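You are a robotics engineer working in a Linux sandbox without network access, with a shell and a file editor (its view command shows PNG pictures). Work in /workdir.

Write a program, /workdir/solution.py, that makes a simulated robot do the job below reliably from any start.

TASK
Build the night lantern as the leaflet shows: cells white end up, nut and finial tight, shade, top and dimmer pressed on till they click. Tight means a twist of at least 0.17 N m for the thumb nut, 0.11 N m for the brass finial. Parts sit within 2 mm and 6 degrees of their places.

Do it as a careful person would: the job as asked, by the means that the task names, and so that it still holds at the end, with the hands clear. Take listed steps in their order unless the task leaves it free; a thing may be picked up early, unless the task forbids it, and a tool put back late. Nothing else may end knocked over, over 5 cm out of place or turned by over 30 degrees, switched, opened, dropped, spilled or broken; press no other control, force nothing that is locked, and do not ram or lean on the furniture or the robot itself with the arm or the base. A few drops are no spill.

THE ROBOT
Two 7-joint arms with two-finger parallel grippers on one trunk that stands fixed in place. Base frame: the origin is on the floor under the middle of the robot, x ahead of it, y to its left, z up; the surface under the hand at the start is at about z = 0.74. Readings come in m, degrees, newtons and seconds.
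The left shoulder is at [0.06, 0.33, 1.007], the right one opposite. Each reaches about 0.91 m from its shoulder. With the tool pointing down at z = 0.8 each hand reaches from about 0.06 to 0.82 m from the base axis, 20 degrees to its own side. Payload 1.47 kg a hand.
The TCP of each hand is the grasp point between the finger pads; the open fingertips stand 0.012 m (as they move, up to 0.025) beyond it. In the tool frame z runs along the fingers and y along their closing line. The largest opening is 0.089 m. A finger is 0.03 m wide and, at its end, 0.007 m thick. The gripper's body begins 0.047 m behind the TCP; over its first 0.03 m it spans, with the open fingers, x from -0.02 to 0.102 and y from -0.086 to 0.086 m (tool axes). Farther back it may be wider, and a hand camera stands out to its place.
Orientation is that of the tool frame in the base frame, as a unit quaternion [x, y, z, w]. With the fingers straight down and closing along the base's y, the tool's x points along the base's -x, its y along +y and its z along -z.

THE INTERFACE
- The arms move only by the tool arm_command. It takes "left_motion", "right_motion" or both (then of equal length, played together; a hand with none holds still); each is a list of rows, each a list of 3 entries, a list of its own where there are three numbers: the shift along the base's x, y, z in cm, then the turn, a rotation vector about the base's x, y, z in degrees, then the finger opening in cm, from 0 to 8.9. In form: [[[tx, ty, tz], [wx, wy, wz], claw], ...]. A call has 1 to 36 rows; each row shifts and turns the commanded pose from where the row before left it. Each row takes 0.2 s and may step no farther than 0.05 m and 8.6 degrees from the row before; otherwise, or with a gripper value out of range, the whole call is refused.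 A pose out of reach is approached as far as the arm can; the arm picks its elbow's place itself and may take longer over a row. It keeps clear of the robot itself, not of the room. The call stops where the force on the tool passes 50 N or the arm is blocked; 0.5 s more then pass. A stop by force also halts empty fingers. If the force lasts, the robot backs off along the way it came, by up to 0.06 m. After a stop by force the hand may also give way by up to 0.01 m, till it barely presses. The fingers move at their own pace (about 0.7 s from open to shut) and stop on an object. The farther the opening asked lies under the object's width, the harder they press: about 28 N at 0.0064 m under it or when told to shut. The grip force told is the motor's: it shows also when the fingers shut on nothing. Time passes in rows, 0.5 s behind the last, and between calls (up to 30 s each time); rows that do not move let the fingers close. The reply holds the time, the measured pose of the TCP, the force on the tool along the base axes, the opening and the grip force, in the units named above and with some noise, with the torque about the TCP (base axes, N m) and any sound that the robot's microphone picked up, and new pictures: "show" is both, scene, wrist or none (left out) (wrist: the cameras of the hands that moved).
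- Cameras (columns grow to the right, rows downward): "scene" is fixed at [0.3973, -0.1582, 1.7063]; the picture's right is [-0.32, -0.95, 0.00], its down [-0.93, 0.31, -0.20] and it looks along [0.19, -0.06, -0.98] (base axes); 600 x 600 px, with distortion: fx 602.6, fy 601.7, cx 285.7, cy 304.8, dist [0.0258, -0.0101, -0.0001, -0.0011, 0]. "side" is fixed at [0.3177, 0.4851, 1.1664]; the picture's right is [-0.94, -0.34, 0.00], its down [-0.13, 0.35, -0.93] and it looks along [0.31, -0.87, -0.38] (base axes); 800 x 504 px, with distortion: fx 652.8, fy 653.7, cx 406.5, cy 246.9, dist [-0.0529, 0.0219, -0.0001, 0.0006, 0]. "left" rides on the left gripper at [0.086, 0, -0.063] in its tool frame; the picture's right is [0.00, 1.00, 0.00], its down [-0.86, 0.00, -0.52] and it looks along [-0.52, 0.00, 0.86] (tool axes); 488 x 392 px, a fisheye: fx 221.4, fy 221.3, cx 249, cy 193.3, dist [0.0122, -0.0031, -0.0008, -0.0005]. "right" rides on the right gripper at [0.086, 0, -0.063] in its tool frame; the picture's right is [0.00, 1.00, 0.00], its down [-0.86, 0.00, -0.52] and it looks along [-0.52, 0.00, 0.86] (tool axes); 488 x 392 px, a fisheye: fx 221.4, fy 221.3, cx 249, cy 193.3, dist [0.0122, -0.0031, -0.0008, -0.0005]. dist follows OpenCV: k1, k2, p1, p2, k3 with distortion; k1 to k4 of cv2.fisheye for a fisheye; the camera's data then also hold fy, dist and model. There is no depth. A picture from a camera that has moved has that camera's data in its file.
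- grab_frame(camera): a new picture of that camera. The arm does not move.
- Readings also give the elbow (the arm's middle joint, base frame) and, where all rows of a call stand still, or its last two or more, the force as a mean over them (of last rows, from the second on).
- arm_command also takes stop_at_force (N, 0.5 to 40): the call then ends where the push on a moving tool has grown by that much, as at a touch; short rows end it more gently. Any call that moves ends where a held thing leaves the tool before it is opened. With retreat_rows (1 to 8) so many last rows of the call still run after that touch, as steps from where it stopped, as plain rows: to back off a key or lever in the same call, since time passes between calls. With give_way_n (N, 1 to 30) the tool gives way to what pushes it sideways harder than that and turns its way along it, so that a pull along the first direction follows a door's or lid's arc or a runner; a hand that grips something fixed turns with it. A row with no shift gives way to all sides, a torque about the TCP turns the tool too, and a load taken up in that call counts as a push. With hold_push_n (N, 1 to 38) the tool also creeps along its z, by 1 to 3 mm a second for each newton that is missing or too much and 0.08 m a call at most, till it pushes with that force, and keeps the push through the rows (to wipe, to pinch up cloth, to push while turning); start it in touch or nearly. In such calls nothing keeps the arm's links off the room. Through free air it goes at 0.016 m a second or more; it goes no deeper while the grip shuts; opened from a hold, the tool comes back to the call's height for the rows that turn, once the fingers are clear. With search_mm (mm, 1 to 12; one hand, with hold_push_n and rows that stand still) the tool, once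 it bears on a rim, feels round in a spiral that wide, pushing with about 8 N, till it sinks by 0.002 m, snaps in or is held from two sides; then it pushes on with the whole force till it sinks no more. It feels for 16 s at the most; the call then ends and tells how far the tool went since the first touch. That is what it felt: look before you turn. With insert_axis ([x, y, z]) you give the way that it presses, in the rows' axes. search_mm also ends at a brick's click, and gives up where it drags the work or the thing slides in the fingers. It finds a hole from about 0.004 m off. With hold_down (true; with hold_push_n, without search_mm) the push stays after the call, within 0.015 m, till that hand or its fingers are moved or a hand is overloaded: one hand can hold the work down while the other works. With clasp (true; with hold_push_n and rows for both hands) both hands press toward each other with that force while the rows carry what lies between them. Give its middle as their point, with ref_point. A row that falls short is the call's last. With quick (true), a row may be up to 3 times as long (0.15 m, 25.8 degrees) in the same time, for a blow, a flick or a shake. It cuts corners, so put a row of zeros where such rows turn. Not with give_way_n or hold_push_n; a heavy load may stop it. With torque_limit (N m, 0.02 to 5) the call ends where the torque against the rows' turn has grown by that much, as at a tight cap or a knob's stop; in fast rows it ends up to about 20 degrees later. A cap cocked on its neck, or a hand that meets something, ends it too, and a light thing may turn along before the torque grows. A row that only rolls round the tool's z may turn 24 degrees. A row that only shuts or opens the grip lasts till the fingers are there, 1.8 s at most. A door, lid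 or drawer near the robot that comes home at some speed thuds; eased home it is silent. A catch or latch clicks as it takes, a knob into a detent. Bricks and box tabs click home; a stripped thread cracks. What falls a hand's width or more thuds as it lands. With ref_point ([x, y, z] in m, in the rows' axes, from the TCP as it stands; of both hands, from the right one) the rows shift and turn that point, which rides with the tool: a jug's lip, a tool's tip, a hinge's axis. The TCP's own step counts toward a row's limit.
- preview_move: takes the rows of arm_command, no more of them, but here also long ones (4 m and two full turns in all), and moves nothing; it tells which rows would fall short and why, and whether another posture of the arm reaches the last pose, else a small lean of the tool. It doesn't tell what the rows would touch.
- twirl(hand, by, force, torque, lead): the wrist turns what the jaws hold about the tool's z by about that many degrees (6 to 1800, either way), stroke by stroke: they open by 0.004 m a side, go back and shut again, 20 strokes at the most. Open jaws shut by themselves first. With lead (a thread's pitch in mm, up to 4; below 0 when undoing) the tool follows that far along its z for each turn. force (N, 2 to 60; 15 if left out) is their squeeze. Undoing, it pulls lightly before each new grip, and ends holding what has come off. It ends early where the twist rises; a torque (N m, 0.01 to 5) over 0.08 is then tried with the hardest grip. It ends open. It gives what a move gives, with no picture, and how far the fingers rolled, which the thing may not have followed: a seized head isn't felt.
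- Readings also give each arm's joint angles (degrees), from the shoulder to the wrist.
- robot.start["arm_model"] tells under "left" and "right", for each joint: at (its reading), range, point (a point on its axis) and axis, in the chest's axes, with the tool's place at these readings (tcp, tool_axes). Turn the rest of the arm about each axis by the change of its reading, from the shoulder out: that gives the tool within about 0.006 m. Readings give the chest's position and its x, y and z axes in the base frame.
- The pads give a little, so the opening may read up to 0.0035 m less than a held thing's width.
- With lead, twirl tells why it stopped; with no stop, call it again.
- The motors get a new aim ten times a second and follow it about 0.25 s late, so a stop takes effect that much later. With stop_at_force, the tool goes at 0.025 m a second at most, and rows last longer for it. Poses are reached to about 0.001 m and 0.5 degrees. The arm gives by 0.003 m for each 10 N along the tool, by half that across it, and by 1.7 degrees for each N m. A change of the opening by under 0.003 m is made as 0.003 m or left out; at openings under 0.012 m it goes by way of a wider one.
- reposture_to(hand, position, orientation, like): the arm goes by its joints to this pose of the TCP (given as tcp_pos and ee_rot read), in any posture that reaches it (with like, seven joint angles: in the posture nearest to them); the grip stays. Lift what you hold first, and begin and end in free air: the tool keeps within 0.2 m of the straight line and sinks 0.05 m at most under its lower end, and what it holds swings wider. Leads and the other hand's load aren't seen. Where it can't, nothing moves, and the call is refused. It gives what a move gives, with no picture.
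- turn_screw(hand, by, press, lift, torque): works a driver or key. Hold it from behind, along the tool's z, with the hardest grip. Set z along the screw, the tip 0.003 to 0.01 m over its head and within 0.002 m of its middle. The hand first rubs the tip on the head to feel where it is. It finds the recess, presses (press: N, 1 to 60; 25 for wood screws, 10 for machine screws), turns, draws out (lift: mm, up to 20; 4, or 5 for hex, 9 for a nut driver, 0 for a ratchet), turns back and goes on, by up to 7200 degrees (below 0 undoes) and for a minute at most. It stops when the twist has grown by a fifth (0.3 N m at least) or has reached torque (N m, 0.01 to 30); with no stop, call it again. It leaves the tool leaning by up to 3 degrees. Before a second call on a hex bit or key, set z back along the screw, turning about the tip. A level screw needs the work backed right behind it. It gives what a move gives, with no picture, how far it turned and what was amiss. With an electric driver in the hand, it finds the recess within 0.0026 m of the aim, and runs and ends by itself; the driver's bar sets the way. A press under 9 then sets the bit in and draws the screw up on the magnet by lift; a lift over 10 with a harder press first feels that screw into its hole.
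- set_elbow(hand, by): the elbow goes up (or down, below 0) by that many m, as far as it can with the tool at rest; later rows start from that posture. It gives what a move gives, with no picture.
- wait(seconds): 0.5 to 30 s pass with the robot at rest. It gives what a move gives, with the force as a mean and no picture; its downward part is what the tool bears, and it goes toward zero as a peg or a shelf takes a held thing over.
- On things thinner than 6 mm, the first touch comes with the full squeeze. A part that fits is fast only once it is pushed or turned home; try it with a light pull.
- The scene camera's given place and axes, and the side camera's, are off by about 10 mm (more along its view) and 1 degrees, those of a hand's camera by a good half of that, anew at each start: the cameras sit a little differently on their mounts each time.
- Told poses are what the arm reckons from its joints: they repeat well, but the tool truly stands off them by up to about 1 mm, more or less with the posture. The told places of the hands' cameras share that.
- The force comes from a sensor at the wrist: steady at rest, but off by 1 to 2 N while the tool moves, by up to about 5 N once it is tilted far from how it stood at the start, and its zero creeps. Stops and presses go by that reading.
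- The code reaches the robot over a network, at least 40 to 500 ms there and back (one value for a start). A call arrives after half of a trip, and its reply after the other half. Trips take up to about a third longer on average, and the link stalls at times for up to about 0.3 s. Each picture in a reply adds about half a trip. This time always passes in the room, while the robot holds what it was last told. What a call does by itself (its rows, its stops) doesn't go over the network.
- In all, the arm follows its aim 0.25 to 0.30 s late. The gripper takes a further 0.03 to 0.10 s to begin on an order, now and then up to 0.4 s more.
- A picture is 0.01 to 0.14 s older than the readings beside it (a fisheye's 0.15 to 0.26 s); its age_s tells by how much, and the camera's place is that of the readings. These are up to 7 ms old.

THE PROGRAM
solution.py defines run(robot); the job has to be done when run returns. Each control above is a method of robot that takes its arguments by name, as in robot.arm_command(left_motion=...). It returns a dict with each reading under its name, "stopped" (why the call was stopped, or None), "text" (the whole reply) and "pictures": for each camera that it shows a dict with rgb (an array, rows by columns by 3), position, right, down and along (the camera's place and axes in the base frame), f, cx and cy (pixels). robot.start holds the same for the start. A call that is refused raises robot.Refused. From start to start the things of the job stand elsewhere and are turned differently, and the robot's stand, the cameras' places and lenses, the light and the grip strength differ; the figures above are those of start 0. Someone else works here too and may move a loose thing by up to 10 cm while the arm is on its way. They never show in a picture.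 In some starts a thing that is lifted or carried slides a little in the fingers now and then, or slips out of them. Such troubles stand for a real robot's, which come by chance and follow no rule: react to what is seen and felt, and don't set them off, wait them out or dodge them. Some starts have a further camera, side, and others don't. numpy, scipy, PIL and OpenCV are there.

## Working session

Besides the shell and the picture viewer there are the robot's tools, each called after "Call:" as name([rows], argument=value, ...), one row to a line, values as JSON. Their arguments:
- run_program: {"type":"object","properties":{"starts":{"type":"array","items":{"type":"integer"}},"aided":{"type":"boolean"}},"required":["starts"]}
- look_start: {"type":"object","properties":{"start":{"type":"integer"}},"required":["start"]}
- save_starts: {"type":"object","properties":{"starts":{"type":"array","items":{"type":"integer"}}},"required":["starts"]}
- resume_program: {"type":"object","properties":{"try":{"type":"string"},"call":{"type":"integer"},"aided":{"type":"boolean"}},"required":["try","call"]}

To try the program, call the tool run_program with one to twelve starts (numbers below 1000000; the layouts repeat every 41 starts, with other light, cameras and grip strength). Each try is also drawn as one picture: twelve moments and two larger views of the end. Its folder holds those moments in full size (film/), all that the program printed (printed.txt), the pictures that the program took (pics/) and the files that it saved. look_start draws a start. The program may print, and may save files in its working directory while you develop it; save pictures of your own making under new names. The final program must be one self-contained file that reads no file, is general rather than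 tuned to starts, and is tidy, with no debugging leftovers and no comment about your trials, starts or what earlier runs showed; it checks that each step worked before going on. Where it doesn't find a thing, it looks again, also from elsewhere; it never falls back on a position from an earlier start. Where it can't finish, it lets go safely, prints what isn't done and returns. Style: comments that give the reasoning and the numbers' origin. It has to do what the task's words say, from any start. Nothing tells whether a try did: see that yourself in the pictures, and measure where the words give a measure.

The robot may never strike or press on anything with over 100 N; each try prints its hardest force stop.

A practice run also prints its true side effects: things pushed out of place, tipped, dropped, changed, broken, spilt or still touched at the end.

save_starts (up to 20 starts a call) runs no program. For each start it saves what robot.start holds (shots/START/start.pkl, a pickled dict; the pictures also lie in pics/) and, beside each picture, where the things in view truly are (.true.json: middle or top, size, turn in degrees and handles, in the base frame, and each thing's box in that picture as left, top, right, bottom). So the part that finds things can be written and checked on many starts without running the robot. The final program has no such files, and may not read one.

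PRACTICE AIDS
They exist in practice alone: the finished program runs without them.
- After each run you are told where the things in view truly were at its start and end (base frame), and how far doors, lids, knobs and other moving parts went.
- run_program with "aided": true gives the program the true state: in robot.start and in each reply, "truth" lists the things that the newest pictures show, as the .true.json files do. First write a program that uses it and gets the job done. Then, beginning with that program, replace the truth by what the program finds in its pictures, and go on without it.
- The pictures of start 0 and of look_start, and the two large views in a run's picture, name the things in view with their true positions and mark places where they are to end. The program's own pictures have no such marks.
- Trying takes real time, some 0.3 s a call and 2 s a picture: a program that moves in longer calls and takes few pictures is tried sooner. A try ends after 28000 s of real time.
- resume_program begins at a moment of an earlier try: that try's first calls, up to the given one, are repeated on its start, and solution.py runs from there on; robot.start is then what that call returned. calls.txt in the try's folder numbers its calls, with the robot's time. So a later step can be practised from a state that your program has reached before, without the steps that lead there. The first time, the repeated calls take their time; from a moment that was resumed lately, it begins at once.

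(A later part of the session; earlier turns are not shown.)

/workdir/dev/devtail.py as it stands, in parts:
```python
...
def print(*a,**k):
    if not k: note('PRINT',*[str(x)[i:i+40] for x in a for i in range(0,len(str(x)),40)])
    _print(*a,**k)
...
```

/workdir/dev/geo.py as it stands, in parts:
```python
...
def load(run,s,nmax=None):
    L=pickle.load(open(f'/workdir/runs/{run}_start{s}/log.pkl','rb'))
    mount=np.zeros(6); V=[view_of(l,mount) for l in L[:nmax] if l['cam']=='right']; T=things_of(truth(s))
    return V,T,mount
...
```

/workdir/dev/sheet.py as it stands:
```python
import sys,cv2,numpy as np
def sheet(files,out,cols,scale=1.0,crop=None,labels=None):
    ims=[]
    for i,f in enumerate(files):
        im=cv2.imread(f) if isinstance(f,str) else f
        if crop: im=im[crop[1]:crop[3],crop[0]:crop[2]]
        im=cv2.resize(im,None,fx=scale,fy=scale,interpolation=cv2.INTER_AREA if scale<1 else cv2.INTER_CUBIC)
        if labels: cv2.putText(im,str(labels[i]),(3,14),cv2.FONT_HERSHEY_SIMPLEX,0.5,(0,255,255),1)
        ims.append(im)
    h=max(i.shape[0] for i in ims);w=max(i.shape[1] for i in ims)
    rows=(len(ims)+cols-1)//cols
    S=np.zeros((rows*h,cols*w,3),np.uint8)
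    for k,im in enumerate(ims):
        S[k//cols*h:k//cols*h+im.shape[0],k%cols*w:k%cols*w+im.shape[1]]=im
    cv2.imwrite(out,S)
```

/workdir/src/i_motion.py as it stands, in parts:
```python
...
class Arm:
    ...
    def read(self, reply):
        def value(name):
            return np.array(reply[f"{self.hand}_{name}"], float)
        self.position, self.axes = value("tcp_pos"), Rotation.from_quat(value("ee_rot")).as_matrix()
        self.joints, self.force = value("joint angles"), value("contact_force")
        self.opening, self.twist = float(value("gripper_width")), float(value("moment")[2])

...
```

```bash
cd /workdir; cat runs/030_start111/notes.txt | cut -c1-170 | sed -n 1,260p
```

```text
23 64 foot seen [0.51, 0.43, 0.5]
23 64 foot [ 680.22 -341.36  740.  ] -104.77
23 64 survey 12 12 [ -0.66   2.78  -8.17 -10.91  -9.64  -6.44]
26 73 sight foot [-0.16 -0.28] 0.5
29 83 grip foot -150 0 45.6
30 84 PRINT cell: the foot slipped out of the finger s
48 112 survey 12 12 [ -0.66   2.78  -8.17 -10.91  -9.64  -6.44]
51 129 sight foot [-0.26  0.64] 0.49
54 140 grip foot -90 0 45.2
57 146 bare 3191 0
58 147 shift foot -0.05 [0.4, 0.4]
62 163 set down foot 0.08 0.13 -0.0
69 177 foot seen [0.53, 0.45, 0.51]
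69 177 foot [ 656.08 -316.03  740.  ] 89.08
69 177 MOUNT cell
72 190 sight cell [ 0.28 -0.02] 0.44
75 200 grip cell 0 0 14.4
78 207 sight foot [-0.22 -0.1 ] 0.46
80 210 shift cell 0.4 [0.31, 0.31]
82 217 peck 0 0 [ 0.49 -0.14 -4.86] [-0.1  0.8 -0.4]
83 220 lowered -0.36 [0.1 0.7 0. ]
86 223 shift cell -0.45 [0.3, 0.3]
86 223 MOUNT cell
90 230 sight cell [-0.39  0.03] 0.33
93 238 grip cell -135 0 14.4
96 243 sight foot [ 0.46 -0.26] 0.4
99 248 shift cell -0.05 [0.3, 0.36]
101 255 peck 0 0 [ 0.17  0.37 -5.26] [-0.4  0.6 -0.4]
102 257 lowered -0.28 [0.1 0.6 0.3]
105 260 shift cell 0.36 [0.26, 0.26]
105 260 MOUNT cell
108 265 sight cell [ 0.68 -0.49] 0.32
111 274 grip cell -60 0 14.4
115 282 sight foot [-0.06  0.57] 0.44
118 286 shift cell -2.74 [0.09, 0.27]
120 293 peck 0 0 [ 0.67  0.47 -4.68] [0.2 2.4 0. ]
121 295 lowered 2.03 [0.3 1.5 0.1]
124 299 shift cell 0.74 [0.32, 0.32]
124 299 MOUNT barrel
127 305 sight barrel [0.77 0.33] 0.45
130 314 grip barrel 60 0 53.2
134 320 sight foot [0.18 0.06] 0.48
137 325 shift barrel 0.07 [0.35, 0.35]
139 332 peck 0 0 [-0.59  0.26 -4.5 ] [-0.5  0.5 -0.4]
140 334 lowered 0.4 [-0.2  0.7 -0.1]
143 338 shift barrel 0.02 [0.44, 0.44]
143 338 MOUNT dimmer
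147 344 sight dimmer [ 0.14 -0.33] 0.42
150 350 grip dimmer 60 15 16.8
153 355 bare 293 0
154 356 shift dimmer 0.36 [0.32, 0.32]
158 365 set down dimmer 14.98 0.1 -0.3
162 370 sight dimmer [0.26 0.24] 0.44
165 377 grip dimmer 60 0 16.8
169 384 sight foot [-0.08 -0.54] 0.35
173 389 shift dimmer 0.33 [0.18, 0.18]
176 398 peck 0 0 [-0.95  0.78 -5.23] [-0.3  0.8  0.7]
177 400 press 12 1.08 [-6.   1.8 12. ] 0
178 402 press 18 0.18 [-9.8  1.9 17.6] 1
181 407 MOUNT collar
184 413 sight collar [ 0.75 -0.46] 0.4
188 422 grip collar 30 15 59.2
189 424 PRINT collar: the collar slipped out of the fi ngers
207 453 survey 6 7 [ -0.66   2.78  -8.17 -10.91  -9.64  -6.44]
207 453 MOUNT collar
215 477 examine collar [644.56 155.99 745.95] 0.0 0.0 0.38
218 495 sight collar [0.4  0.16] 0.4
222 504 grip collar 30 15 59.2
226 512 bare 1313 0
227 513 shift collar -0.79 [0.39, 0.39]
232 527 set down collar 14.83 0.09 0.11
244 554 examine collar [556.46  81.41 745.95] 0.0 0.0 0.36
248 572 sight collar [-0.12  0.14] 0.39
251 582 grip collar -60 0 59.2
253 585 PRINT collar: the collar slipped out of the fi ngers
271 614 survey 6 7 [ -0.66   2.78  -8.17 -10.91  -9.64  -6.44]
271 614 MOUNT collar
280 641 examine collar [609.02 -34.02 745.95] 0.0 0.0 0.14
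304 701 sight collar [ 1.67 -0.05] 0.24
307 712 grip collar -90 0 59.6
310 719 sight foot [-0.16  0.42] 0.47
310 719 guide [0.1  0.03] [0.1  0.03] 0.4
313 727 shift collar -0.55 [0.03, 0.05]
313 727 PRINT collar: it has slid in the fingers
315 730 pull 2.8 109.8 [-0.3  0.6 -0.8]
318 736 bare 1313 0
319 738 shift collar -0.76 [0.07, 0.08]
323 748 set down collar 0.0 0.11 -1.2
335 771 examine collar [ 547.21 -291.29  745.95] 0.0 0.0 0.42
351 807 survey 7 7 [ -0.66   2.78  -8.17 -10.91  -9.64  -6.44]
351 807 MOUNT collar
354 824 sight collar [-0.37  0.21] 0.42
358 835 grip collar -60 0 59.2
361 840 sight foot [-0.38  0.38] 0.41
361 840 guide [-0.01  0.07] [0.09 0.1 ] 0.46
364 845 shift collar 1.55 [0.32, 0.34]
366 850 peck 0 0 [-0.14 -0.12 -5.35] [-0.5  0.7 -0.4]
367 854 lowered 0.25 [-0.3  1.  -0.5]
370 858 shift collar -0.41 [0.32, 0.32]
370 858 MOUNT plate
374 864 sight plate [0.38 0.52] 0.38
377 871 grip plate 45 0 52.0
381 876 sight foot [-0.16  0.51] 0.47
382 879 PRINT plate: the plate slipped out of the fing ers
401 910 survey 5 6 [ -0.66   2.78  -8.17 -10.91  -9.64  -6.44]
403 926 sight foot [-0.48  0.71] 0.39
407 937 on lantern plate [-3.15  3.7   0.25] 0.38 0.17 0.86
411 954 grip plate 90 0 31.6
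411 954 PRINT plate: the fingers did not close on the  plate
431 986 survey 5 6 [ -0.66   2.78  -8.17 -10.91  -9.64  -6.44]
433 1001 sight foot [-0.19  0.32] 0.34
437 1008 on lantern plate [-3.37 -0.01 11.04] 0.62 0.1 0.75
437 1008 MOUNT plate
445 1029 examine plate [ 347.6  -165.4   746.85] 0.0 0.0 0.0
451 1042 examine plate [669.74 221.25 746.85] 180.0 0.0 0.11
461 1064 examine plate [473.34 153.9  746.85] 0.0 0.0 0.02
471 1089 examine plate [ 348.08 -147.48  746.85] 0.0 0.0 0.0
471 1089 PRINT plate: the plate is not to be seen
487 1115 survey 5 6 [ -0.66   2.78  -8.17 -10.91  -9.64  -6.44]
489 1126 sight foot [-0.45 -0.14] 0.34
493 1134 on lantern plate [-4.43  0.75  9.37] 3.79 0.11 0.77
493 1134 MOUNT plate
508 1166 examine plate [ 617.05 -382.91  746.85] 0.0 0.0 0.0
518 1188 examine plate [474.05 152.01 746.85] 180.0 0.0 0.02
527 1210 examine plate [ 615.72 -242.62  746.85] 0.0 0.0 0.0
534 1224 examine plate [ 422.31 -145.39  746.85] 0.0 0.0 0.02
534 1224 PRINT plate: the plate is not to be seen
550 1250 survey 5 6 [ -0.66   2.78  -8.17 -10.91  -9.64  -6.44]
552 1262 sight foot [-0.25  0.5 ] 0.39
556 1272 on lantern plate [-4.09  2.02  2.46] 1.26 0.15 0.83
562 1289 grip plate 150 0 52.4
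563 1290 lowered 2.36 [-0.3  0.7  0.5]
566 1294 shift plate -12.06 [0.18, 0.26]
566 1294 MOUNT nut
571 1307 sight nut [-0.17  0.72] 0.3
574 1315 grip nut -165 0 24.8
579 1327 sight foot [-0.34  0.01] 0.49
581 1331 shift nut -1.14 [0.26, 0.26]
582 1332 PRINT nut: it met something on the way down
583 1334 pull 2.1 108.4 [0.1 0.5 0. ]
587 1341 bare 421 0
588 1342 shift nut -0.43 [0.31, 0.31]
592 1353 set down nut -0.1 0.14 -0.3
593 1354 MOUNT nut
596 1363 sight nut [0.29 0.16] 0.34
599 1372 grip nut 30 0 24.0
600 1373 PRINT nut: the nut slipped out of the fingers
618 1401 survey 4 5 [ -0.66   2.78  -8.17 -10.91  -9.64  -6.44]
618 1401 MOUNT nut
627 1427 examine nut [ 555.42 -294.73  750.56] 48.0 113.12 0.33
632 1439 sight nut [-0.26  0.23] 0.34
636 1448 grip nut 112 35 23.2
638 1450 PRINT nut: the nut slipped out of the fingers
656 1480 survey 4 5 [ -0.66   2.78  -8.17 -10.91  -9.64  -6.44]
656 1480 MOUNT nut
663 1501 examine nut [ 563.38 -266.04  748.  ] 0.0 0.0 0.29
667 1513 sight nut [ 0.66 -0.87] 0.3
670 1520 grip nut 135 0 13.6
670 1520 PRINT nut: the fingers did not close on the nu t
690 1550 survey 5 5 [ -0.66   2.78  -8.17 -10.91  -9.64  -6.44]
690 1550 MOUNT nut
693 1567 sight nut [-0.97  2.3 ] 0.31
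696 1574 grip nut 75 0 12.8
696 1574 PRINT nut: the fingers did not close on the nu t
715 1605 survey 5 5 [ -0.66   2.78  -8.17 -10.91  -9.64  -6.44]
715 1605 MOUNT nut
718 1622 sight nut [0.35 0.23] 0.26
721 1631 grip nut -75 0 13.6
721 1631 PRINT nut: the fingers did not close on the nu t
740 1662 survey 5 5 [ -0.66   2.78  -8.17 -10.91  -9.64  -6.44]
740 1662 MOUNT nut
743 1679 sight nut [-0.35  0.17] 0.33
746 1690 grip nut 60 0 13.6
746 1690 PRINT nut: the fingers did not close on the nu t
765 1720 survey 5 5 [ -0.66   2.78  -8.17 -10.91  -9.64  -6.44]
765 1720 MOUNT nut
768 1733 sight nut [-0.04 -0.72] 0.33
771 1741 grip nut -90 0 14.0
771 1741 PRINT nut: the fingers did not close on the nu t
791 1772 survey 5 5 [ -0.66   2.78  -8.17 -10.91  -9.64  -6.44]
791 1772 MOUNT nut
794 1787 sight nut [0.56 0.3 ] 0.3
797 1794 grip nut -105 0 12.8
797 1794 PRINT nut: the fingers did not close on the nu t
816 1824 survey 5 5 [ -0.66   2.78  -8.17 -10.91  -9.64  -6.44]
816 1824 MOUNT nut
819 1840 sight nut [0.09 0.33] 0.3
822 1851 grip nut 105 0 13.6
822 1851 PRINT nut: the fingers did not close on the nu t
826 1857 PRINT Not done: nut, filter, shade, top, finia l.
```

View /workdir/runs/030_start111/film.png

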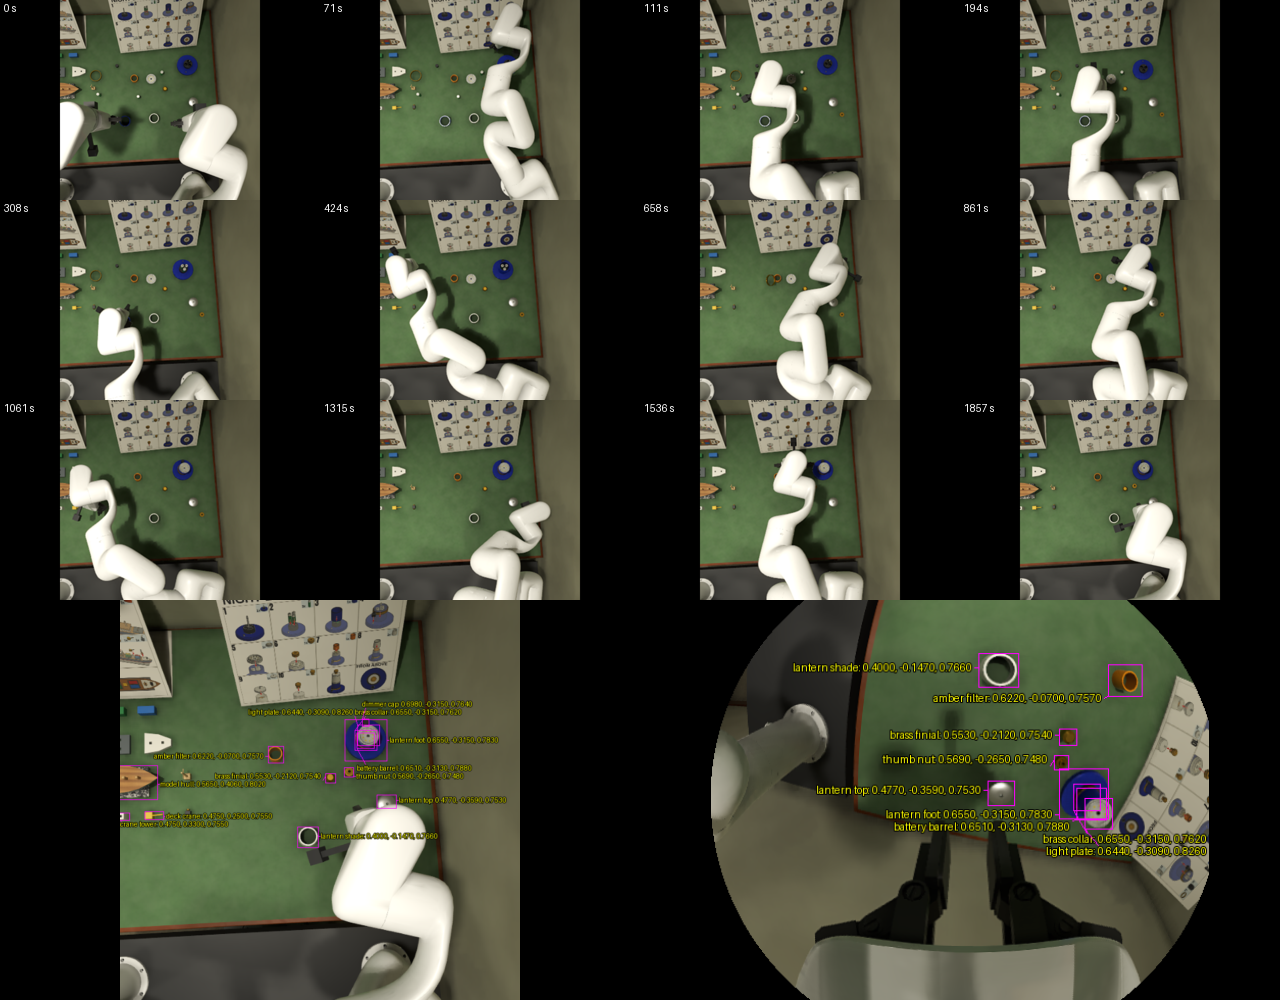

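```bash
cd /workdir; cat /tmp/pics.py; cat dev/showlog.py; python3 dev/showlog.py 030_start111 374 413 | cut -c1-220
```

```text
import sys; sys.path.insert(0,'/workdir/dev')
from common import *
# pics.py RUN call,call,... [cols]
st,log=pickle.load(open(f'/workdir/runs/{sys.argv[1]}/log.pkl','rb'))
ims=[];lab=[]
for c in sys.argv[2].split(','):
    a,_,b=c.partition('-')
    for i in range(int(a),int(b or a)+1):
        r=log[i-1][2]
        if not isinstance(r,str) and r.get('pictures'):
            im=r['pictures']['right']['rgb'][:,:,::-1]; ims.append(((im/255.)**0.6*255).astype(np.uint8)); lab.append(str(i))
sheet(ims,'/workdir/view/a.png',int(sys.argv[3]) if len(sys.argv)>3 else 3,float(sys.argv[4]) if len(sys.argv)>4 else 1.0,labels=lab)
import pickle,sys,numpy as np
from scipy.spatial.transform import Rotation as Rot
np.set_printoptions(precision=2,suppress=True,linewidth=220,sign=' ')
st,log=pickle.load(open(f'/workdir/runs/{sys.argv[1]}/log.pkl','rb'))
a,b=int(sys.argv[2]),int(sys.argv[3]); h=sys.argv[4] if len(sys.argv)>4 else 'right'
prev=st
for i,(n,kw,r) in enumerate(log,1):
    if isinstance(r,str) or 'time_s' not in r:
        if a<=i<=b: print(i,n,r if isinstance(r,str) else '')
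        continue
    if a<=i<=b:
        p=np.array(r[h+'_tcp_pos'])*1e3; d=p-np.array(prev[h+'_tcp_pos'])*1e3
        dr=(Rot.from_quat(r[h+'_ee_rot'])*Rot.from_quat(prev[h+'_ee_rot']).inv()).as_rotvec(degrees=True)
        if n=='arm_command' and h+'_motion' in kw:
            m=kw[h+'_motion']; s=np.sum([x[0] for x in m],0)*10.; w=np.sum([x[1] for x in m],0)*1.
            print(i,'rows',len(m),'ask',s,w,'got',d,dr,'at',p,np.array(r[h+'_contact_force']),{k:v for k,v in kw.items() if 'motion' not in k} or '',(r['stopped'] or '')[:20])
        elif n=='reposture_to': print(i,n,'err',p-np.array(kw['position'])*1e3,'at',p,r[h+'_joint angles'])
        else: print(i,n,kw,'got',d,dr,'at',p)
    prev=r
374 rows 1 ask [ 0.  0.  0.] [ 0.  0.  0.] got [ 0.3  0.2  0.1] [ 0.06  0.15  0.04] at [ 552.5 -202.5  834.3] [-0.5  0.8 -0.1] {'show': 'wrist'} 
375 reposture_to err [ 0.83  0.17 -0.64] at [ 614.7 -141.5  838.4] [-111.6, -54.7, 111.8, 94.2, 53.6, 69.8, -57.2]
376 rows 2 ask [  0.   0. -75.] [ 0.  0.  0.] got [ -0.9  -0.9 -74.7] [ 0.04 -0.11  0.  ] at [ 613.8 -142.4  763.7] [-0.5  0.7  0.2] {'stop_at_force': 4} 
377 rows 1 ask [ 0.  0.  0.] [ 0.  0.  0.] got [-0.2  0.1  0.1] [ 0.  0.  0.] at [ 613.6 -142.3  763.8] [-0.4  0.6 -0.2]  
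378 rows 2 ask [  0.     0.    74.81] [ 0.  0.  0.] got [-0.4  0.8 74.8] [ 0.  0.  0.] at [ 613.2 -141.5  838.6] [-0.4  0.7 -0.4]  
379 reposture_to err [-0.04 -0.48 -0.34] at [ 587.6 -241.8  854.1] [-109.9, -49.7, 104.6, 107.4, 53.1, 67.7, -80.7]
380 reposture_to err [ 0.05  0.35 -0.2 ] at [ 595.8 -376.5  878.8] [-123.9, -48.7, 102.4, 105.2, 50.8, 70.6, -82.6]
381 rows 1 ask [ 0.  0.  0.] [ 0.  0.  0.] got [-0.1 -0.5  0. ] [ 0.  0.  0.] at [ 595.7 -377.   878.8] [-0.3  0.8 -0.5] {'show': 'wrist'} 
382 reposture_to err [ 0.6  -0.77  0.39] at [ 657.  -316.3  871.2] [-130.6, -53.6, 110.4, 89.5, 51.5, 73.7, -72.8]
383 rows 1 ask [ 0.  0.  0.] [ 0.  0.  0.] got [-0.3  0.4 -0.2] [ 0.  0.  0.] at [ 656.7 -315.9  871. ] [-0.3  0.4  0. ]  
384 rows 1 ask [  0.     0.    14.37] [ 0.  0.  0.] got [-0.2  0.2 14.2] [-0.    0.    0.15] at [ 656.5 -315.7  885.2] [-0.4  0.6 -0.2]  
385 rows 1 ask [ 0.  0.  0.] [ 0.  0.  0.] got [ 0.2 -0.3  0.5] [ 0.   -0.   -0.15] at [ 656.7 -316.   885.7] [-0.5  0.6 -0.1]  
386 reposture_to err [-0.7   0.62  0.11] at [510.7 -18.  907. ] [-92.3, -46.7, 101.7, 100.9, 60.7, 82.0, -123.1]
387 rows 1 ask [ 0.  0.  0.] [ 0.  0.  0.] got [ 0.4 -0.3 -0.1] [-0.01  0.01 -0.1 ] at [511.1 -18.3 906.9] [-0.7  0.6  0.1] {'show': 'wrist'} 
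388 reposture_to err [-0.1   0.16 -0.09] at [554.9 -13.6 906.8] [-95.6, -48.3, 103.7, 98.6, 64.5, 75.2, -97.0]
389 rows 1 ask [ 0.  0.  0.] [ 0.  0.  0.] got [ 0.  -0.1 -0.1] [ 0.  0.  0.] at [554.9 -13.7 906.7] [-0.4  0.8 -0.3] {'show': 'wrist'} 
390 reposture_to err [ 0.27  0.22 -0.09] at [634.2 -27.4 906.8] [-104.8, -52.1, 109.3, 89.5, 62.3, 65.6, -51.2]
391 rows 1 ask [ 0.  0.  0.] [ 0.  0.  0.] got [ 0.  -0.2  0.1] [ 0.04 -0.12  0.14] at [634.2 -27.6 906.9] [-0.2  0.9 -0.3] {'show': 'wrist'} 
392 reposture_to err [ 0.26 -0.   -0.29] at [ 638.5 -157.   906.6] [-102.4, -49.5, 103.4, 102.7, 55.4, 57.3, -15.6]
393 rows 1 ask [ 0.  0.  0.] [ 0.  0.  0.] got [ 0.   0.1  0.1] [ 0.  0.  0.] at [ 638.5 -156.9  906.7] [-0.3  0.7 -0.2] {'show': 'wrist'} 
394 reposture_to err [-0.23 -0.12 -0.49] at [ 633.7 -286.5  906.4] [-109.5, -49.3, 101.4, 105.3, 45.2, 57.8, 23.8]
395 rows 1 ask [ 0.  0.  0.] [ 0.  0.  0.] got [ 0.   0.1  0. ] [-0.01  0.01  0.1 ] at [ 633.7 -286.4  906.4] [-0.7  0.9 -0.3] {'show': 'wrist'} 
396 reposture_to err [-0.6  -0.16  0.01] at [ 554.4 -300.4  906.9] [-99.9, -47.3, 94.5, 113.4, 35.8, 65.6, 70.8]
397 rows 1 ask [ 0.  0.  0.] [ 0.  0.  0.] got [ 0.3  0.2 -0.1] [-0.07  0.09  0.07] at [ 554.7 -300.2  906.8] [-0.5  0.6 -0.2] {'show': 'wrist'} 
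398 reposture_to err [ 0.13  0.38 -0.49] at [ 476.2 -286.   906.4] [-91.2, -46.0, 87.4, 119.5, 34.8, 77.3, 114.2]
399 rows 1 ask [ 0.  0.  0.] [ 0.  0.  0.] got [ 0.3  0.   0.1] [-0.02  0.12  0.2 ] at [ 476.5 -286.   906.5] [-0.5  0.7  0.1] {'show': 'wrist'} 
400 reposture_to err [-0.46  0.1   0.41] at [ 471.3 -156.9  907.3] [-91.0, -56.0, 87.7, 108.6, 52.1, 95.7, 162.2]
401 rows 1 ask [ 0.  0.  0.] [ 0.  0.  0.] got [ 0.  -0.4  0. ] [ 0.23  0.   -0.03] at [ 471.3 -157.3  907.3] [-0.6  0.5  0.2] {'show': 'wrist'} 
402 reposture_to err [ 0.41  0.38 -0.2 ] at [ 635.  -399.2  878.8] [-135.5, -50.5, 109.1, 94.2, 49.8, 72.7, -111.5]
403 rows 1 ask [ 0.  0.  0.] [ 0.  0.  0.] got [-0.1  0.   0.1] [-0.02 -0.16 -0.09] at [ 634.9 -399.2  878.9] [-0.3  0.5  0.1] {'show': 'wrist'} 
404 reposture_to err [ 0.09 -1.5  -0.2 ] at [ 654.9 -323.1  897.5] [-131.1, -51.1, 109.4, 88.3, 49.1, 76.1, -102.3]
405 rows 1 ask [ 0.  0.  0.] [ 0.  0.  0.] got [ 0.1  1.1  0. ] [ 0.  0.  0.] at [ 655.  -322.   897.5] [-0.4  0.7  0.1] {'show': 'wrist'} 
406 reposture_to err [-0.14 -0.12 -0.3 ] at [ 662.2 -315.4  897.4] [-131.1, -54.2, 107.5, 85.7, 51.9, 78.5, 148.0]
407 rows 1 ask [ 0.  0.  0.] [ 0.  0.  0.] got [ 0.   0.1  0. ] [ 0.11  0.01  0.11] at [ 662.2 -315.3  897.4] [-0.5  0.8  0.1] {'show': 'wrist'} 
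408 rows 1 ask [ 0.  0.  0.] [ 0.  0.  0.] got [-0.1  0.  -0.1] [ 0.  0.  0.] at [ 662.1 -315.3  897.3] [-0.5  0.6  0.3]  
409 reposture_to err [ 0.14 -0.02 -0.08] at [ 653.4 -312.1  866.5] [-130.2, -52.7, 111.6, 90.7, 50.9, 72.7, -117.4]
410 rows 1 ask [  0.    0.  -34.3] [ 0.  0.  0.] got [  0.   -0.1 -34.5] [ 0.    0.   -0.08] at [ 653.4 -312.2  832. ] [-0.5  0.7  0.1] {'stop_at_force': 4} 
411 rows 1 ask [ 0.  0.  0.] [ 0.  0.  0.] got [ 1.  -1.5  6.4] [-0.   -0.97 -0.49] at [ 654.4 -313.7  838.4] [-2.8  0.6  8.6]  
412 rows 1 ask [ 0.  0.  0.] [ 0.  0.  0.] got [ 0.4 -0.4 -0.3] [ 0.08  0.08  0.16] at [ 654.8 -314.1  838.1] [-0.8  0.6 -0.1]  
413 rows 2 ask [  0.     0.    46.19] [ 0.  0.  0.] got [-1.3  2.  41.1] [-0.08  0.73  0.16] at [ 653.5 -312.1  879.2] [-0.6  0.6 -0.2]  
```

```bash
cd /workdir; export OMP_NUM_THREADS=1; python3 /tmp/pics.py 030_start111 381,403,405,407,433,435,437,552,554,556,566,581 3 1.0
```

```text
(no output)
```

View /workdir/view/a.png

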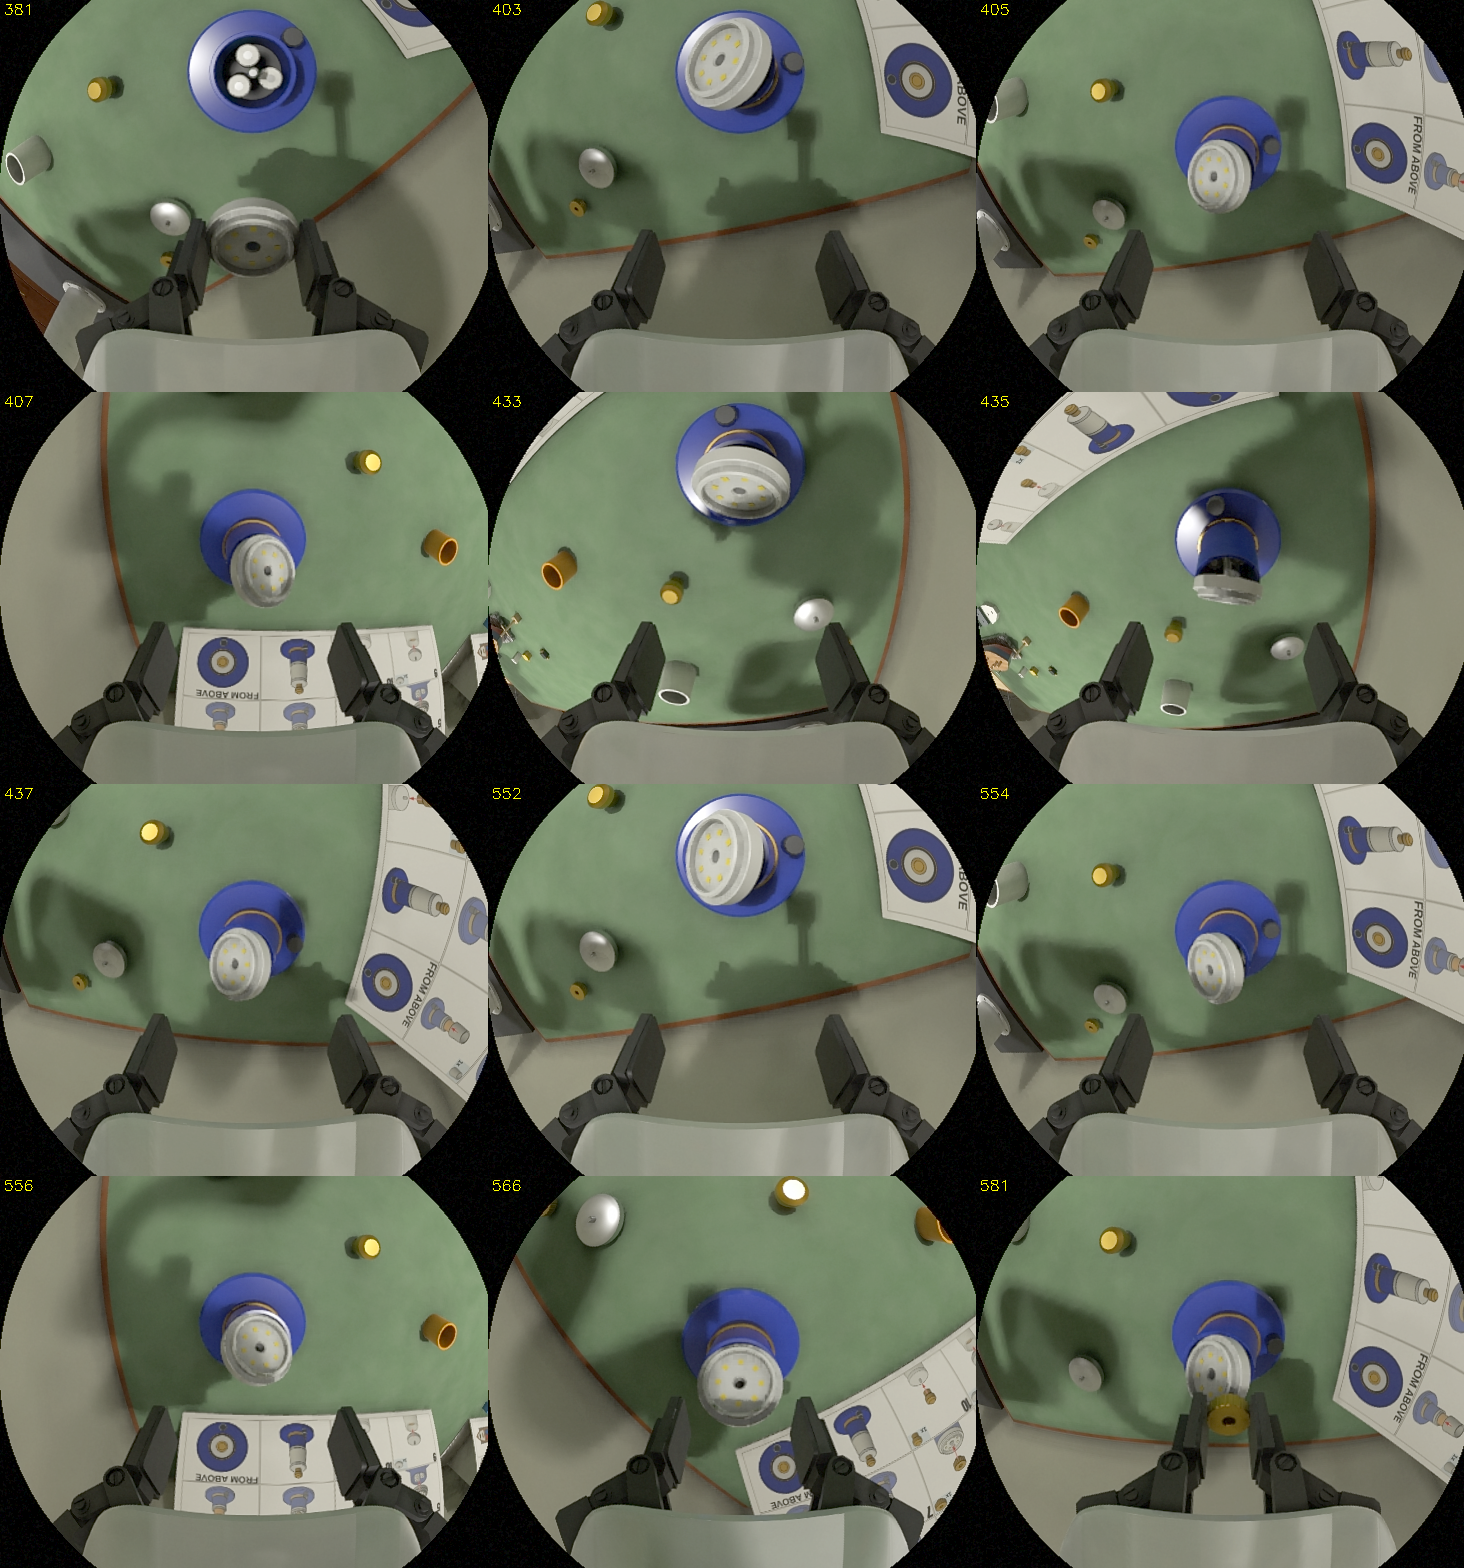

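```bash
cd /workdir; cat > /tmp/slips.py <<'E'
import glob,re
for d in sorted(glob.glob('/workdir/runs/0*')):
    try: L=open(d+'/notes.txt').read().splitlines()
    except: continue
    out=[];g=None;n=0;last=None
    for l in L:
        w=l.split()
        if len(w)<3 or not w[0].isdigit(): continue
        if w[2]=='grip': g=(int(w[0]),int(w[1]),w[3]); n+=1
        if 'slipped' in l.replace(' ','') or 'slip ped' in l or 'has slid' in l: out.append(('SLIP' if 'slid in' not in l else 'slid',g[2],f'+{int(w[0])-g[0]}c',f'{int(w[1])-g[1]}s'))
    print(d[-12:],n,' '.join('/'.join(o) for o in out))
E
python3 /tmp/slips.py; cat dev/x7.py; cat dev/x8.py
```

```text
/016_start11 1 slid/cell/+8c/15s
/016_start16 15 slid/cell/+8c/13s slid/cell/+8c/18s slid/cell/+8c/18s slid/cell/+9c/18s slid/cell/+9c/13s slid/cell/+8c/13s slid/cell/+9c/15s slid/cell/+9c/15s slid/cell/+9c/15s slid/cell/+9c/14s slid/dimmer/+10c/17s
/017_start11 33 slid/collar/+8c/12s SLIP/top/+2c/3s
/017_start17 1 
s/017_start2 31 
s/017_start6 9 
/019_start16 10 
/019_start18 10 
/020_start22 2 SLIP/cell/+3c/8s
s/020_start5 43 SLIP/cell/+3c/6s SLIP/dimmer/+3c/6s SLIP/dimmer/+3c/7s SLIP/nut/+4c/13s SLIP/shade/+5c/11s SLIP/finial/+3c/7s SLIP/finial/+1c/2s
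s/021_start1 30 
/021_start15 12 SLIP/cell/+2c/5s SLIP/cell/+1c/1s SLIP/collar/+2c/2s
/021_start17 31 
/021_start21 36 slid/top/+5c/6s SLIP/finial/+1c/2s
/021_start25 31 SLIP/cell/+2c/6s
s/021_start5 28 
s/021_start6 30 SLIP/foot/+50c/79s
s/021_start8 11 
/024_start15 78 SLIP/barrel/+1c/2s
/024_start44 5 SLIP/cell/+1c/2s
/024_start45 78 SLIP/collar/+1c/2s
/024_start48 28 
/024_start50 76 
/024_start51 76 
/024_start53 31 
/024_start64 28 
/024_start67 77 
/024_start68 72 
/024_start70 18 
s/024_start8 18 
/027_start50 9 
/027_start51 9 
/027_start64 9 
/027_start68 9 
/028_start50 0 
/029_start50 2 
030_start111 26 SLIP/foot/+1c/1s SLIP/collar/+1c/2s SLIP/collar/+2c/3s slid/collar/+6c/15s SLIP/plate/+5c/8s SLIP/nut/+1c/1s SLIP/nut/+2c/2s
/030_start41 29 
/030_start42 33 slid/cell/+5c/10s SLIP/collar/+1c/2s slid/collar/+6c/12s
/030_start47 29 
/030_start55 31 SLIP/collar/+2c/1s
/030_start58 32 slid/top/+5c/8s
/030_start62 30 
/030_start66 29 

# dev: the real job, with some parts dropped on the way
_fetch=Builder.fetch
_NAMES={'cell':'green cell','barrel':'battery barrel','filter':'amber filter','nut':'thumb nut','shade':'lantern shade','top':'lantern top','finial':'brass finial','dimmer':'dimmer cap','collar':'brass collar','plate':'light plate','foot':'lantern foot'}
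_drops=[None]
def fetch(self,name,offset):
    arm=self.arm
    if _drops[0] is None:
        y=arm.robot.start['right_tcp_pos']; _drops[0]=list(DROPS(arm.robot)); _drops.append(np.random.default_rng(int(abs(y[0])*1e4)))
    _fetch(self,name,offset)
    if name in _drops[0]:
        rng=_drops[1]
        for k in range(30):
            way=heading(rng.uniform(0,360)); spot=self.room.middle+[rng.uniform(-0.12,0.12),rng.uniform(-0.17,0.15),0]
            if gap(Thing(name,spot),self.scout.foot)<0.05: continue
            ax=tool_axes(arm.side); ps=[arm.above(spot+way*d+UP*0.05,ax,0.07) for d in(-0.07,-0.03,0,0.03,0.07)]
            p=ps[0].copy(); p[2]=max(q[2] for q in ps)
            if arm.posture(p,ax) is None or arm.posture(p+way*0.14,ax) is None: continue
            try: arm.travel(p,ax)
            except NoWay: continue
            _drops[0].remove(name); w=(arm.load_width+0.02)*100
            note('INDUCE',name,spot/MM)
            arm.call('arm_command',right_motion=[[(way*3.5).tolist(),[0,0,0],0]]+[[(way*3.5).tolist(),[0,0,0],w]]*3+[[[0,0,0],[0,0,0],w]]*2+[[[0,0,0],[0,0,0],0]]*6)
Builder.fetch=fetch
_examine=Scout.examine
def examine(self,name,spot,axis=UP):
    r=_examine(self,name,spot,axis)
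    T=self.arm.robot.truth
    if T:
        T=T['things'] if isinstance(T,dict) else T
        c=sorted([t for t in T if t['name']==_NAMES[name]],key=lambda t:np.linalg.norm(np.array(t['centre'][:2])-spot[:2]))
        if c: note('   true',[x*1000 for x in c[0]['centre']],c[0].get('tilt'),c[0]['yaw'])
    return r
Scout.examine=examine
def DROPS(robot):
    T=robot.truth; T=T['things'] if isinstance(T,dict) else T
    f=[t['centre'] for t in T if t['name']=='lantern foot'][0]
    return ['cell','dimmer','dimmer','nut','shade','finial'] if f[0]>0.55 else ['cell','barrel','collar','plate','filter','top']

class Enough(BaseException): pass
STEPS[:] = [s for s in STEPS if s[0]=='nut']+[s for s in STEPS if s[0]!='nut']
def _tighten(self, seat, twist):
    arm=self.arm; zero=self.regrip(seat,0); w=arm.opening; T=[]
    for i in range(40):
        arm.rows(swing=arm.aim_axes[:, 2] * np.radians(3), still=1, hold_push_n=2)
        T.append(round(arm.twist-zero,2)); note('twist',arm.twist-zero,arm.opening/MM,self.height/MM)
        if arm.opening>w+0.9*MM: break
    print(T); self.handler.let_go(); arm.rise(); raise Enough()
Builder.tighten=_tighten
_run0=run
def run(robot):
    try: Builder(robot).build()
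    except Enough: pass
```

```bash
cd /workdir; for s in 55 42 58; do echo == $s; grep -n -B6 -A14 PRINT runs/030_start$s/notes.txt | cut -d- -f2- | cut -c1-130 | grep -v twist | head -90; done
```

```text
== 55
128 233 shift dimmer -0.4 [0.21, 0.2]
131 247 peck 0 0 [-0.03 -0.56 -5.45] [-0.4  0.   1.9]
132 248 press 12 0.86 [-6.2  1.1 13.4] 0
133 250 press 18 -0.33 [-8.1  1.7 17.2] 1
136 254 MOUNT collar
140 262 sight collar [ 0.07 -0.81] 0.39
51:142 268 PRINT collar: the fingers met something at the  collar
160 291 survey 7 7 [-1.94 -1.23 -0.39 -3.73  3.29  0.42]
160 291 MOUNT collar
163 306 sight collar [0.56 0.16] 0.38
167 316 grip collar -15 25 59.6
172 321 bare 1313 0
173 322 shift collar -0.18 [0.43, 0.43]
178 331 set down collar 24.82 0.1 0.1
183 342 sight collar [-0.01  0.58] 0.4
186 350 grip collar 60 0 59.1
61:188 351 PRINT collar: the collar slipped out of the fi ngers
206 374 survey 6 7 [-1.94 -1.23 -0.39 -3.73  3.29  0.42]
206 374 MOUNT collar
216 401 examine collar [613.35  -3.39 745.95] 0.0 0.0 0.34
221 425 sight collar [-0.26  0.18] 0.37
224 435 grip collar 90 0 59.9
227 442 sight foot [-0.61  0.06] 0.42
227 442 guide [0.42 0.07] [0.42 0.07] 0.42
229 447 shift collar -0.31 [0.35, 0.36]
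231 452 peck 0 0 [ 0.35  0.39 -4.8 ] [ 0.   0.  -0.7]
232 456 lowered 0.4 [-0.2  0.2 -0.7]
235 459 shift collar 0.56 [0.31, 0.3]
235 459 MOUNT plate
238 464 sight plate [1.05 0.38] 0.31
241 470 grip plate 15 0 53.2
-
186:500 876 PRINT The lantern is built.
== 42
24 54 survey 12 12 [ -3.16  -0.72 -20.96  -2.39  -5.61  -5.09]
24 54 MOUNT cell
27 63 sight cell [-0.69  0.37] 0.51
30 70 grip cell -150 0 14.4
33 78 sight foot [0.07 0.42] 0.46
35 80 shift cell 9.76 [0.14, 0.32]
9:35 80 PRINT cell: it has slid in the fingers
37 82 pull 2.9 100.08 [ 0.2 -0.1  0.1]
40 87 bare 261 0
41 88 shift cell -0.04 [0.31, 0.3]
45 98 set down cell 0.14 0.04 1.64
46 100 MOUNT cell
49 108 sight cell [0.57 0.42] 0.46
52 117 grip cell 30 0 14.4
55 122 sight foot [-0.28  0.13] 0.46
57 124 shift cell 0.02 [0.27, 0.27]
59 130 peck 0 0 [-0.07 -0.43 -4.6 ] [ 0.2 -0.1  0.4]
60 132 lowered -0.01 [0.4 0.1 0.6]
63 135 shift cell 0.29 [0.28, 0.28]
63 135 MOUNT cell
66 138 sight cell [0.33 1.39] 0.54
-
147 286 grip collar 30 25 60.0
151 291 bare 1313 0
152 292 shift collar 0.1 [0.38, 0.37]
157 301 set down collar 24.96 0.2 1.0
162 307 sight collar [-0.16 -0.66] 0.4
165 314 grip collar 30 0 60.0
62:166 316 PRINT collar: the collar slipped out of the fi ngers
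184 339 survey 6 7 [ -3.16  -0.72 -20.96  -2.39  -5.61  -5.09]
184 339 MOUNT collar
193 364 examine collar [603.7   18.73 745.95] 0.0 0.0 0.34
197 383 sight collar [ 0.25 -0.19] 0.41
200 392 grip collar -75 0 59.5
203 395 sight foot [-0.27  0.4 ] 0.36
203 395 guide [0.19 0.45] [0.19 0.45] 0.44
206 404 shift collar 5.2 [0.08, 0.37]
71:206 404 PRINT collar: it has slid in the fingers
208 406 pull 2.5 104.5 [ 0.2  0.1 -0.5]
211 413 bare 1313 0
212 414 shift collar 0.09 [0.43, 0.43]
216 424 set down collar 0.16 0.26 0.9
227 441 examine collar [ 598.28 -108.82  745.95] 0.0 0.0 0.37
227 441 MOUNT collar
232 459 sight collar [-0.05 -0.02] 0.46
236 471 grip collar -135 0 60.0
240 479 sight foot [0.41 0.42] 0.45
240 479 guide [-0.18  0.04] [0.04 0.48] 0.35
243 486 shift collar -0.24 [0.39, 0.39]
245 491 peck 0 0 [-0.29 -0.06 -4.8 ] [ 0.4 -0.1 -0.1]
246 494 lowered 0.1 [ 0.4  0.3 -0.3]
249 497 shift collar -2.44 [0.31, 0.27]
-
213:545 966 PRINT The lantern is built.
== 58
323 622 MOUNT top
328 629 sight top [0.01 1.19] 0.48
332 642 grip top 90 0 49.1
335 646 sight foot [-0.55  0.06] 0.4
335 646 guide [0.83 0.06] [ 0.51 -0.87] 0.47
337 650 shift top 3.57 [0.05, 0.25]
134:337 650 PRINT top: it has slid in the fingers
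339 653 pull 2.7 147.93 [ 0.5  0.  -0.4]
343 658 bare 1009 0
344 659 shift top -0.65 [0.31, 0.31]
348 669 set down top 0.0 0.16 -0.37
349 670 MOUNT top
353 680 sight top [ 0.04 -1.74] 0.44
357 690 grip top 30 0 50.1
362 700 sight foot [ 0.45 -0.48] 0.35
362 700 guide [-0.7   0.44] [-0.25 -0.46] 0.42
364 704 shift top 1.04 [0.24, 0.23]
366 708 peck 0 0 [ 0.43  0.49 -4.6 ] [ 1.6  0.5 -0.2]
367 710 press 12 -0.1 [-3.3  1.7 12.9] 3
370 714 MOUNT finial
374 720 sight finial [-0.14  1.06] 0.45
-
178:457 882 PRINT The lantern is built.
```

```bash
cd /workdir; export OMP_NUM_THREADS=1; python3 /tmp/pics.py 030_start111 657-667,693,718 3 1.0; cat dev/common.py | head -40; cat dev/lib.py | head -60; cat dev/replay.py; python3 - <<'E'
import pickle
st,log=pickle.load(open('/workdir/runs/029_start50/log.pkl','rb'))
T=st['truth']; T=T['things'] if isinstance(T,dict) else T
print(T[0]); print(T[-1])
E
```

```text
import numpy as np, cv2, pickle, json, glob, sys
sys.path.insert(0,'/workdir/dev')
from sheet import sheet
from scipy.spatial.transform import Rotation as Rot
def truth(s):
    T={}
    for f in glob.glob(f'/workdir/shots/{s}/pics/*.true.json'):
        for t in json.load(open(f))['things']: T[(t['name'],tuple(t['centre']))]=t
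    return list(T.values())
def start(s): return pickle.load(open(f'/workdir/shots/{s}/start.pkl','rb'))
def project(p,X,pos=None,R=None):
    R=np.array([p['right'],p['down'],p['along']]).T if R is None else R
    pos=p['position'] if pos is None else pos
    c=(np.asarray(X)-pos)@R; d=p['dist']
    if p['model']=='fisheye':
        r=np.hypot(c[...,0],c[...,1])+1e-12; t=np.arctan2(r,c[...,2]); t2=t*t
        s=t*(1+t2*(d[0]+t2*(d[1]+t2*(d[2]+t2*d[3]))))/r
        x,y=c[...,0]*s,c[...,1]*s
    else:
        a,b=c[...,0]/c[...,2],c[...,1]/c[...,2]; r2=a*a+b*b; k=1+r2*(d[0]+r2*(d[1]+r2*d[4]))
        x=a*k+2*d[2]*a*b+d[3]*(r2+2*a*a); y=b*k+d[2]*(r2+2*b*b)+2*d[3]*a*b
    return np.stack([p['f']*x+p['cx'],p['fy']*y+p['cy']],-1)
def ortho(p,z=0.74,x0=0.2,x1=1.1,y0=-0.7,y1=0.35,res=0.002):
    xs=np.arange(x1,x0,-res); ys=np.arange(y1,y0,-res)
    X=np.stack(np.broadcast_arrays(xs[:,None],ys[None,:],z),-1)
    uv=project(p,X).astype(np.float32)
    return cv2.remap(p['rgb'],uv[...,0],uv[...,1],cv2.INTER_LINEAR),xs,ys
import sys,glob; sys.path.insert(0,'/workdir/dev')
from common import *
for _f in sorted(glob.glob('/workdir/src/*.py'),key=lambda f:f.split('/')[-1].replace('c2','cz')):
    exec(compile(open(_f).read(),_f,'exec'))
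np.set_printoptions(precision=2,suppress=True,linewidth=200)
NAME={'lantern foot':'foot','green cell':'cell','battery barrel':'barrel','brass collar':'collar','light plate':'plate','amber filter':'filter','thumb nut':'nut','lantern shade':'shade','lantern top':'top','brass finial':'finial','dimmer cap':'dimmer'}
def things_of(T): return [Thing(NAME[t['name']],[*t['centre'][:2],0.74],about_z(t['yaw'])) for t in T if t['name'] in NAME]
def true_wall(s): return [t for t in truth(s) if t['name'] in('anchor winch','foremast')][0]['centre'][1]-0.665
def hand_of(r,h): return (np.array(r[h+'_tcp_pos']),Rotation.from_quat(r[h+'_ee_rot']).as_matrix(),r[h+'_gripper_width'])
def room_picture(room):
    h=room.heights(0); im=cv2.applyColorMap(np.uint8(np.clip(h/0.28,0,1)**0.5*255),cv2.COLORMAP_VIRIDIS)
    im[:,int((room.wall-room.Y[0])/room.CELL)]=(0,0,255)
    return im[::-1,::-1].copy()
class FakeRobot:
    class Refused(Exception): pass
    def __init__(self,s): self.start=start(s)
SURVEYS=sorted(glob.glob('/workdir/runs/01[456]_start*'))
def load_views(run,limit=None,mount=None):
    st,log=pickle.load(open(run+'/log.pkl','rb')); mount=np.zeros(6) if mount is None else mount
    views=[View(r['pictures']['right'],mount,hand_of(r,'right')) for n,kw,r in log if not isinstance(r,str) and r.get('pictures') and 'right' in r['pictures']]
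    return int(run.split('start')[-1]),st,views[:limit],mount
def note(*a): pass
"""replay a logged try through a given solution file, up to call n; gives its namespace and builder"""
import sys,pickle,os; sys.path.insert(0,'/workdir/dev')
from common import *
class Stop(BaseException): pass
class Replay:
    class Refused(Exception): pass
    def __init__(self,run,n):
        self.start,self.rec=pickle.load(open(f'/workdir/runs/{run}/log.pkl','rb')); self.n=n; self.i=0; self.truth=self.start.get('truth'); self.log=[]
    def __getattr__(self,name):
        def call(**kw):
            if self.i>=self.n: raise Stop()
            n,k,r=self.rec[self.i]; self.i+=1
            if n!=name: print('DIVERGED at',self.i,n,name); raise Stop()
            if isinstance(r,str): raise self.Refused(r)
            if r.get('truth'): self.truth=r['truth']
            return r
        return call
def replay(run,n,sol,hook=None):
    G={}; exec(compile(open(sol).read(),sol,'exec'),G); G['note']=lambda *a: None; G['print']=print
    rb=Replay(run,n); b=G['Builder'](rb)
    if hook: hook(G,b)
    try: b.build()
    except Stop: pass
    return G,b
def room_picture(room):
    h=room.heights(0); im=cv2.applyColorMap(np.uint8(np.clip(h/0.28,0,1)**0.5*255),cv2.COLORMAP_VIRIDIS)
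    im[:,int((room.wall-room.Y[0])/room.CELL)]=(0,0,255)
    return im[::-1,::-1].copy()
{'name': 'lantern foot', 'centre': [0.566, -0.214, 0.783], 'size': [0.112, 0.112, 0.087], 'yaw': -83.0, 'tilt': 0, 'foot_top_z': [0.74, 0.827]}
{'name': 'deck crane', 'centre': [0.475, 0.2, 0.755], 'size': [0.051, 0.018, 0.03], 'yaw': -90.0, 'tilt': 0, 'foot_top_z': [0.74, 0.77]}
```

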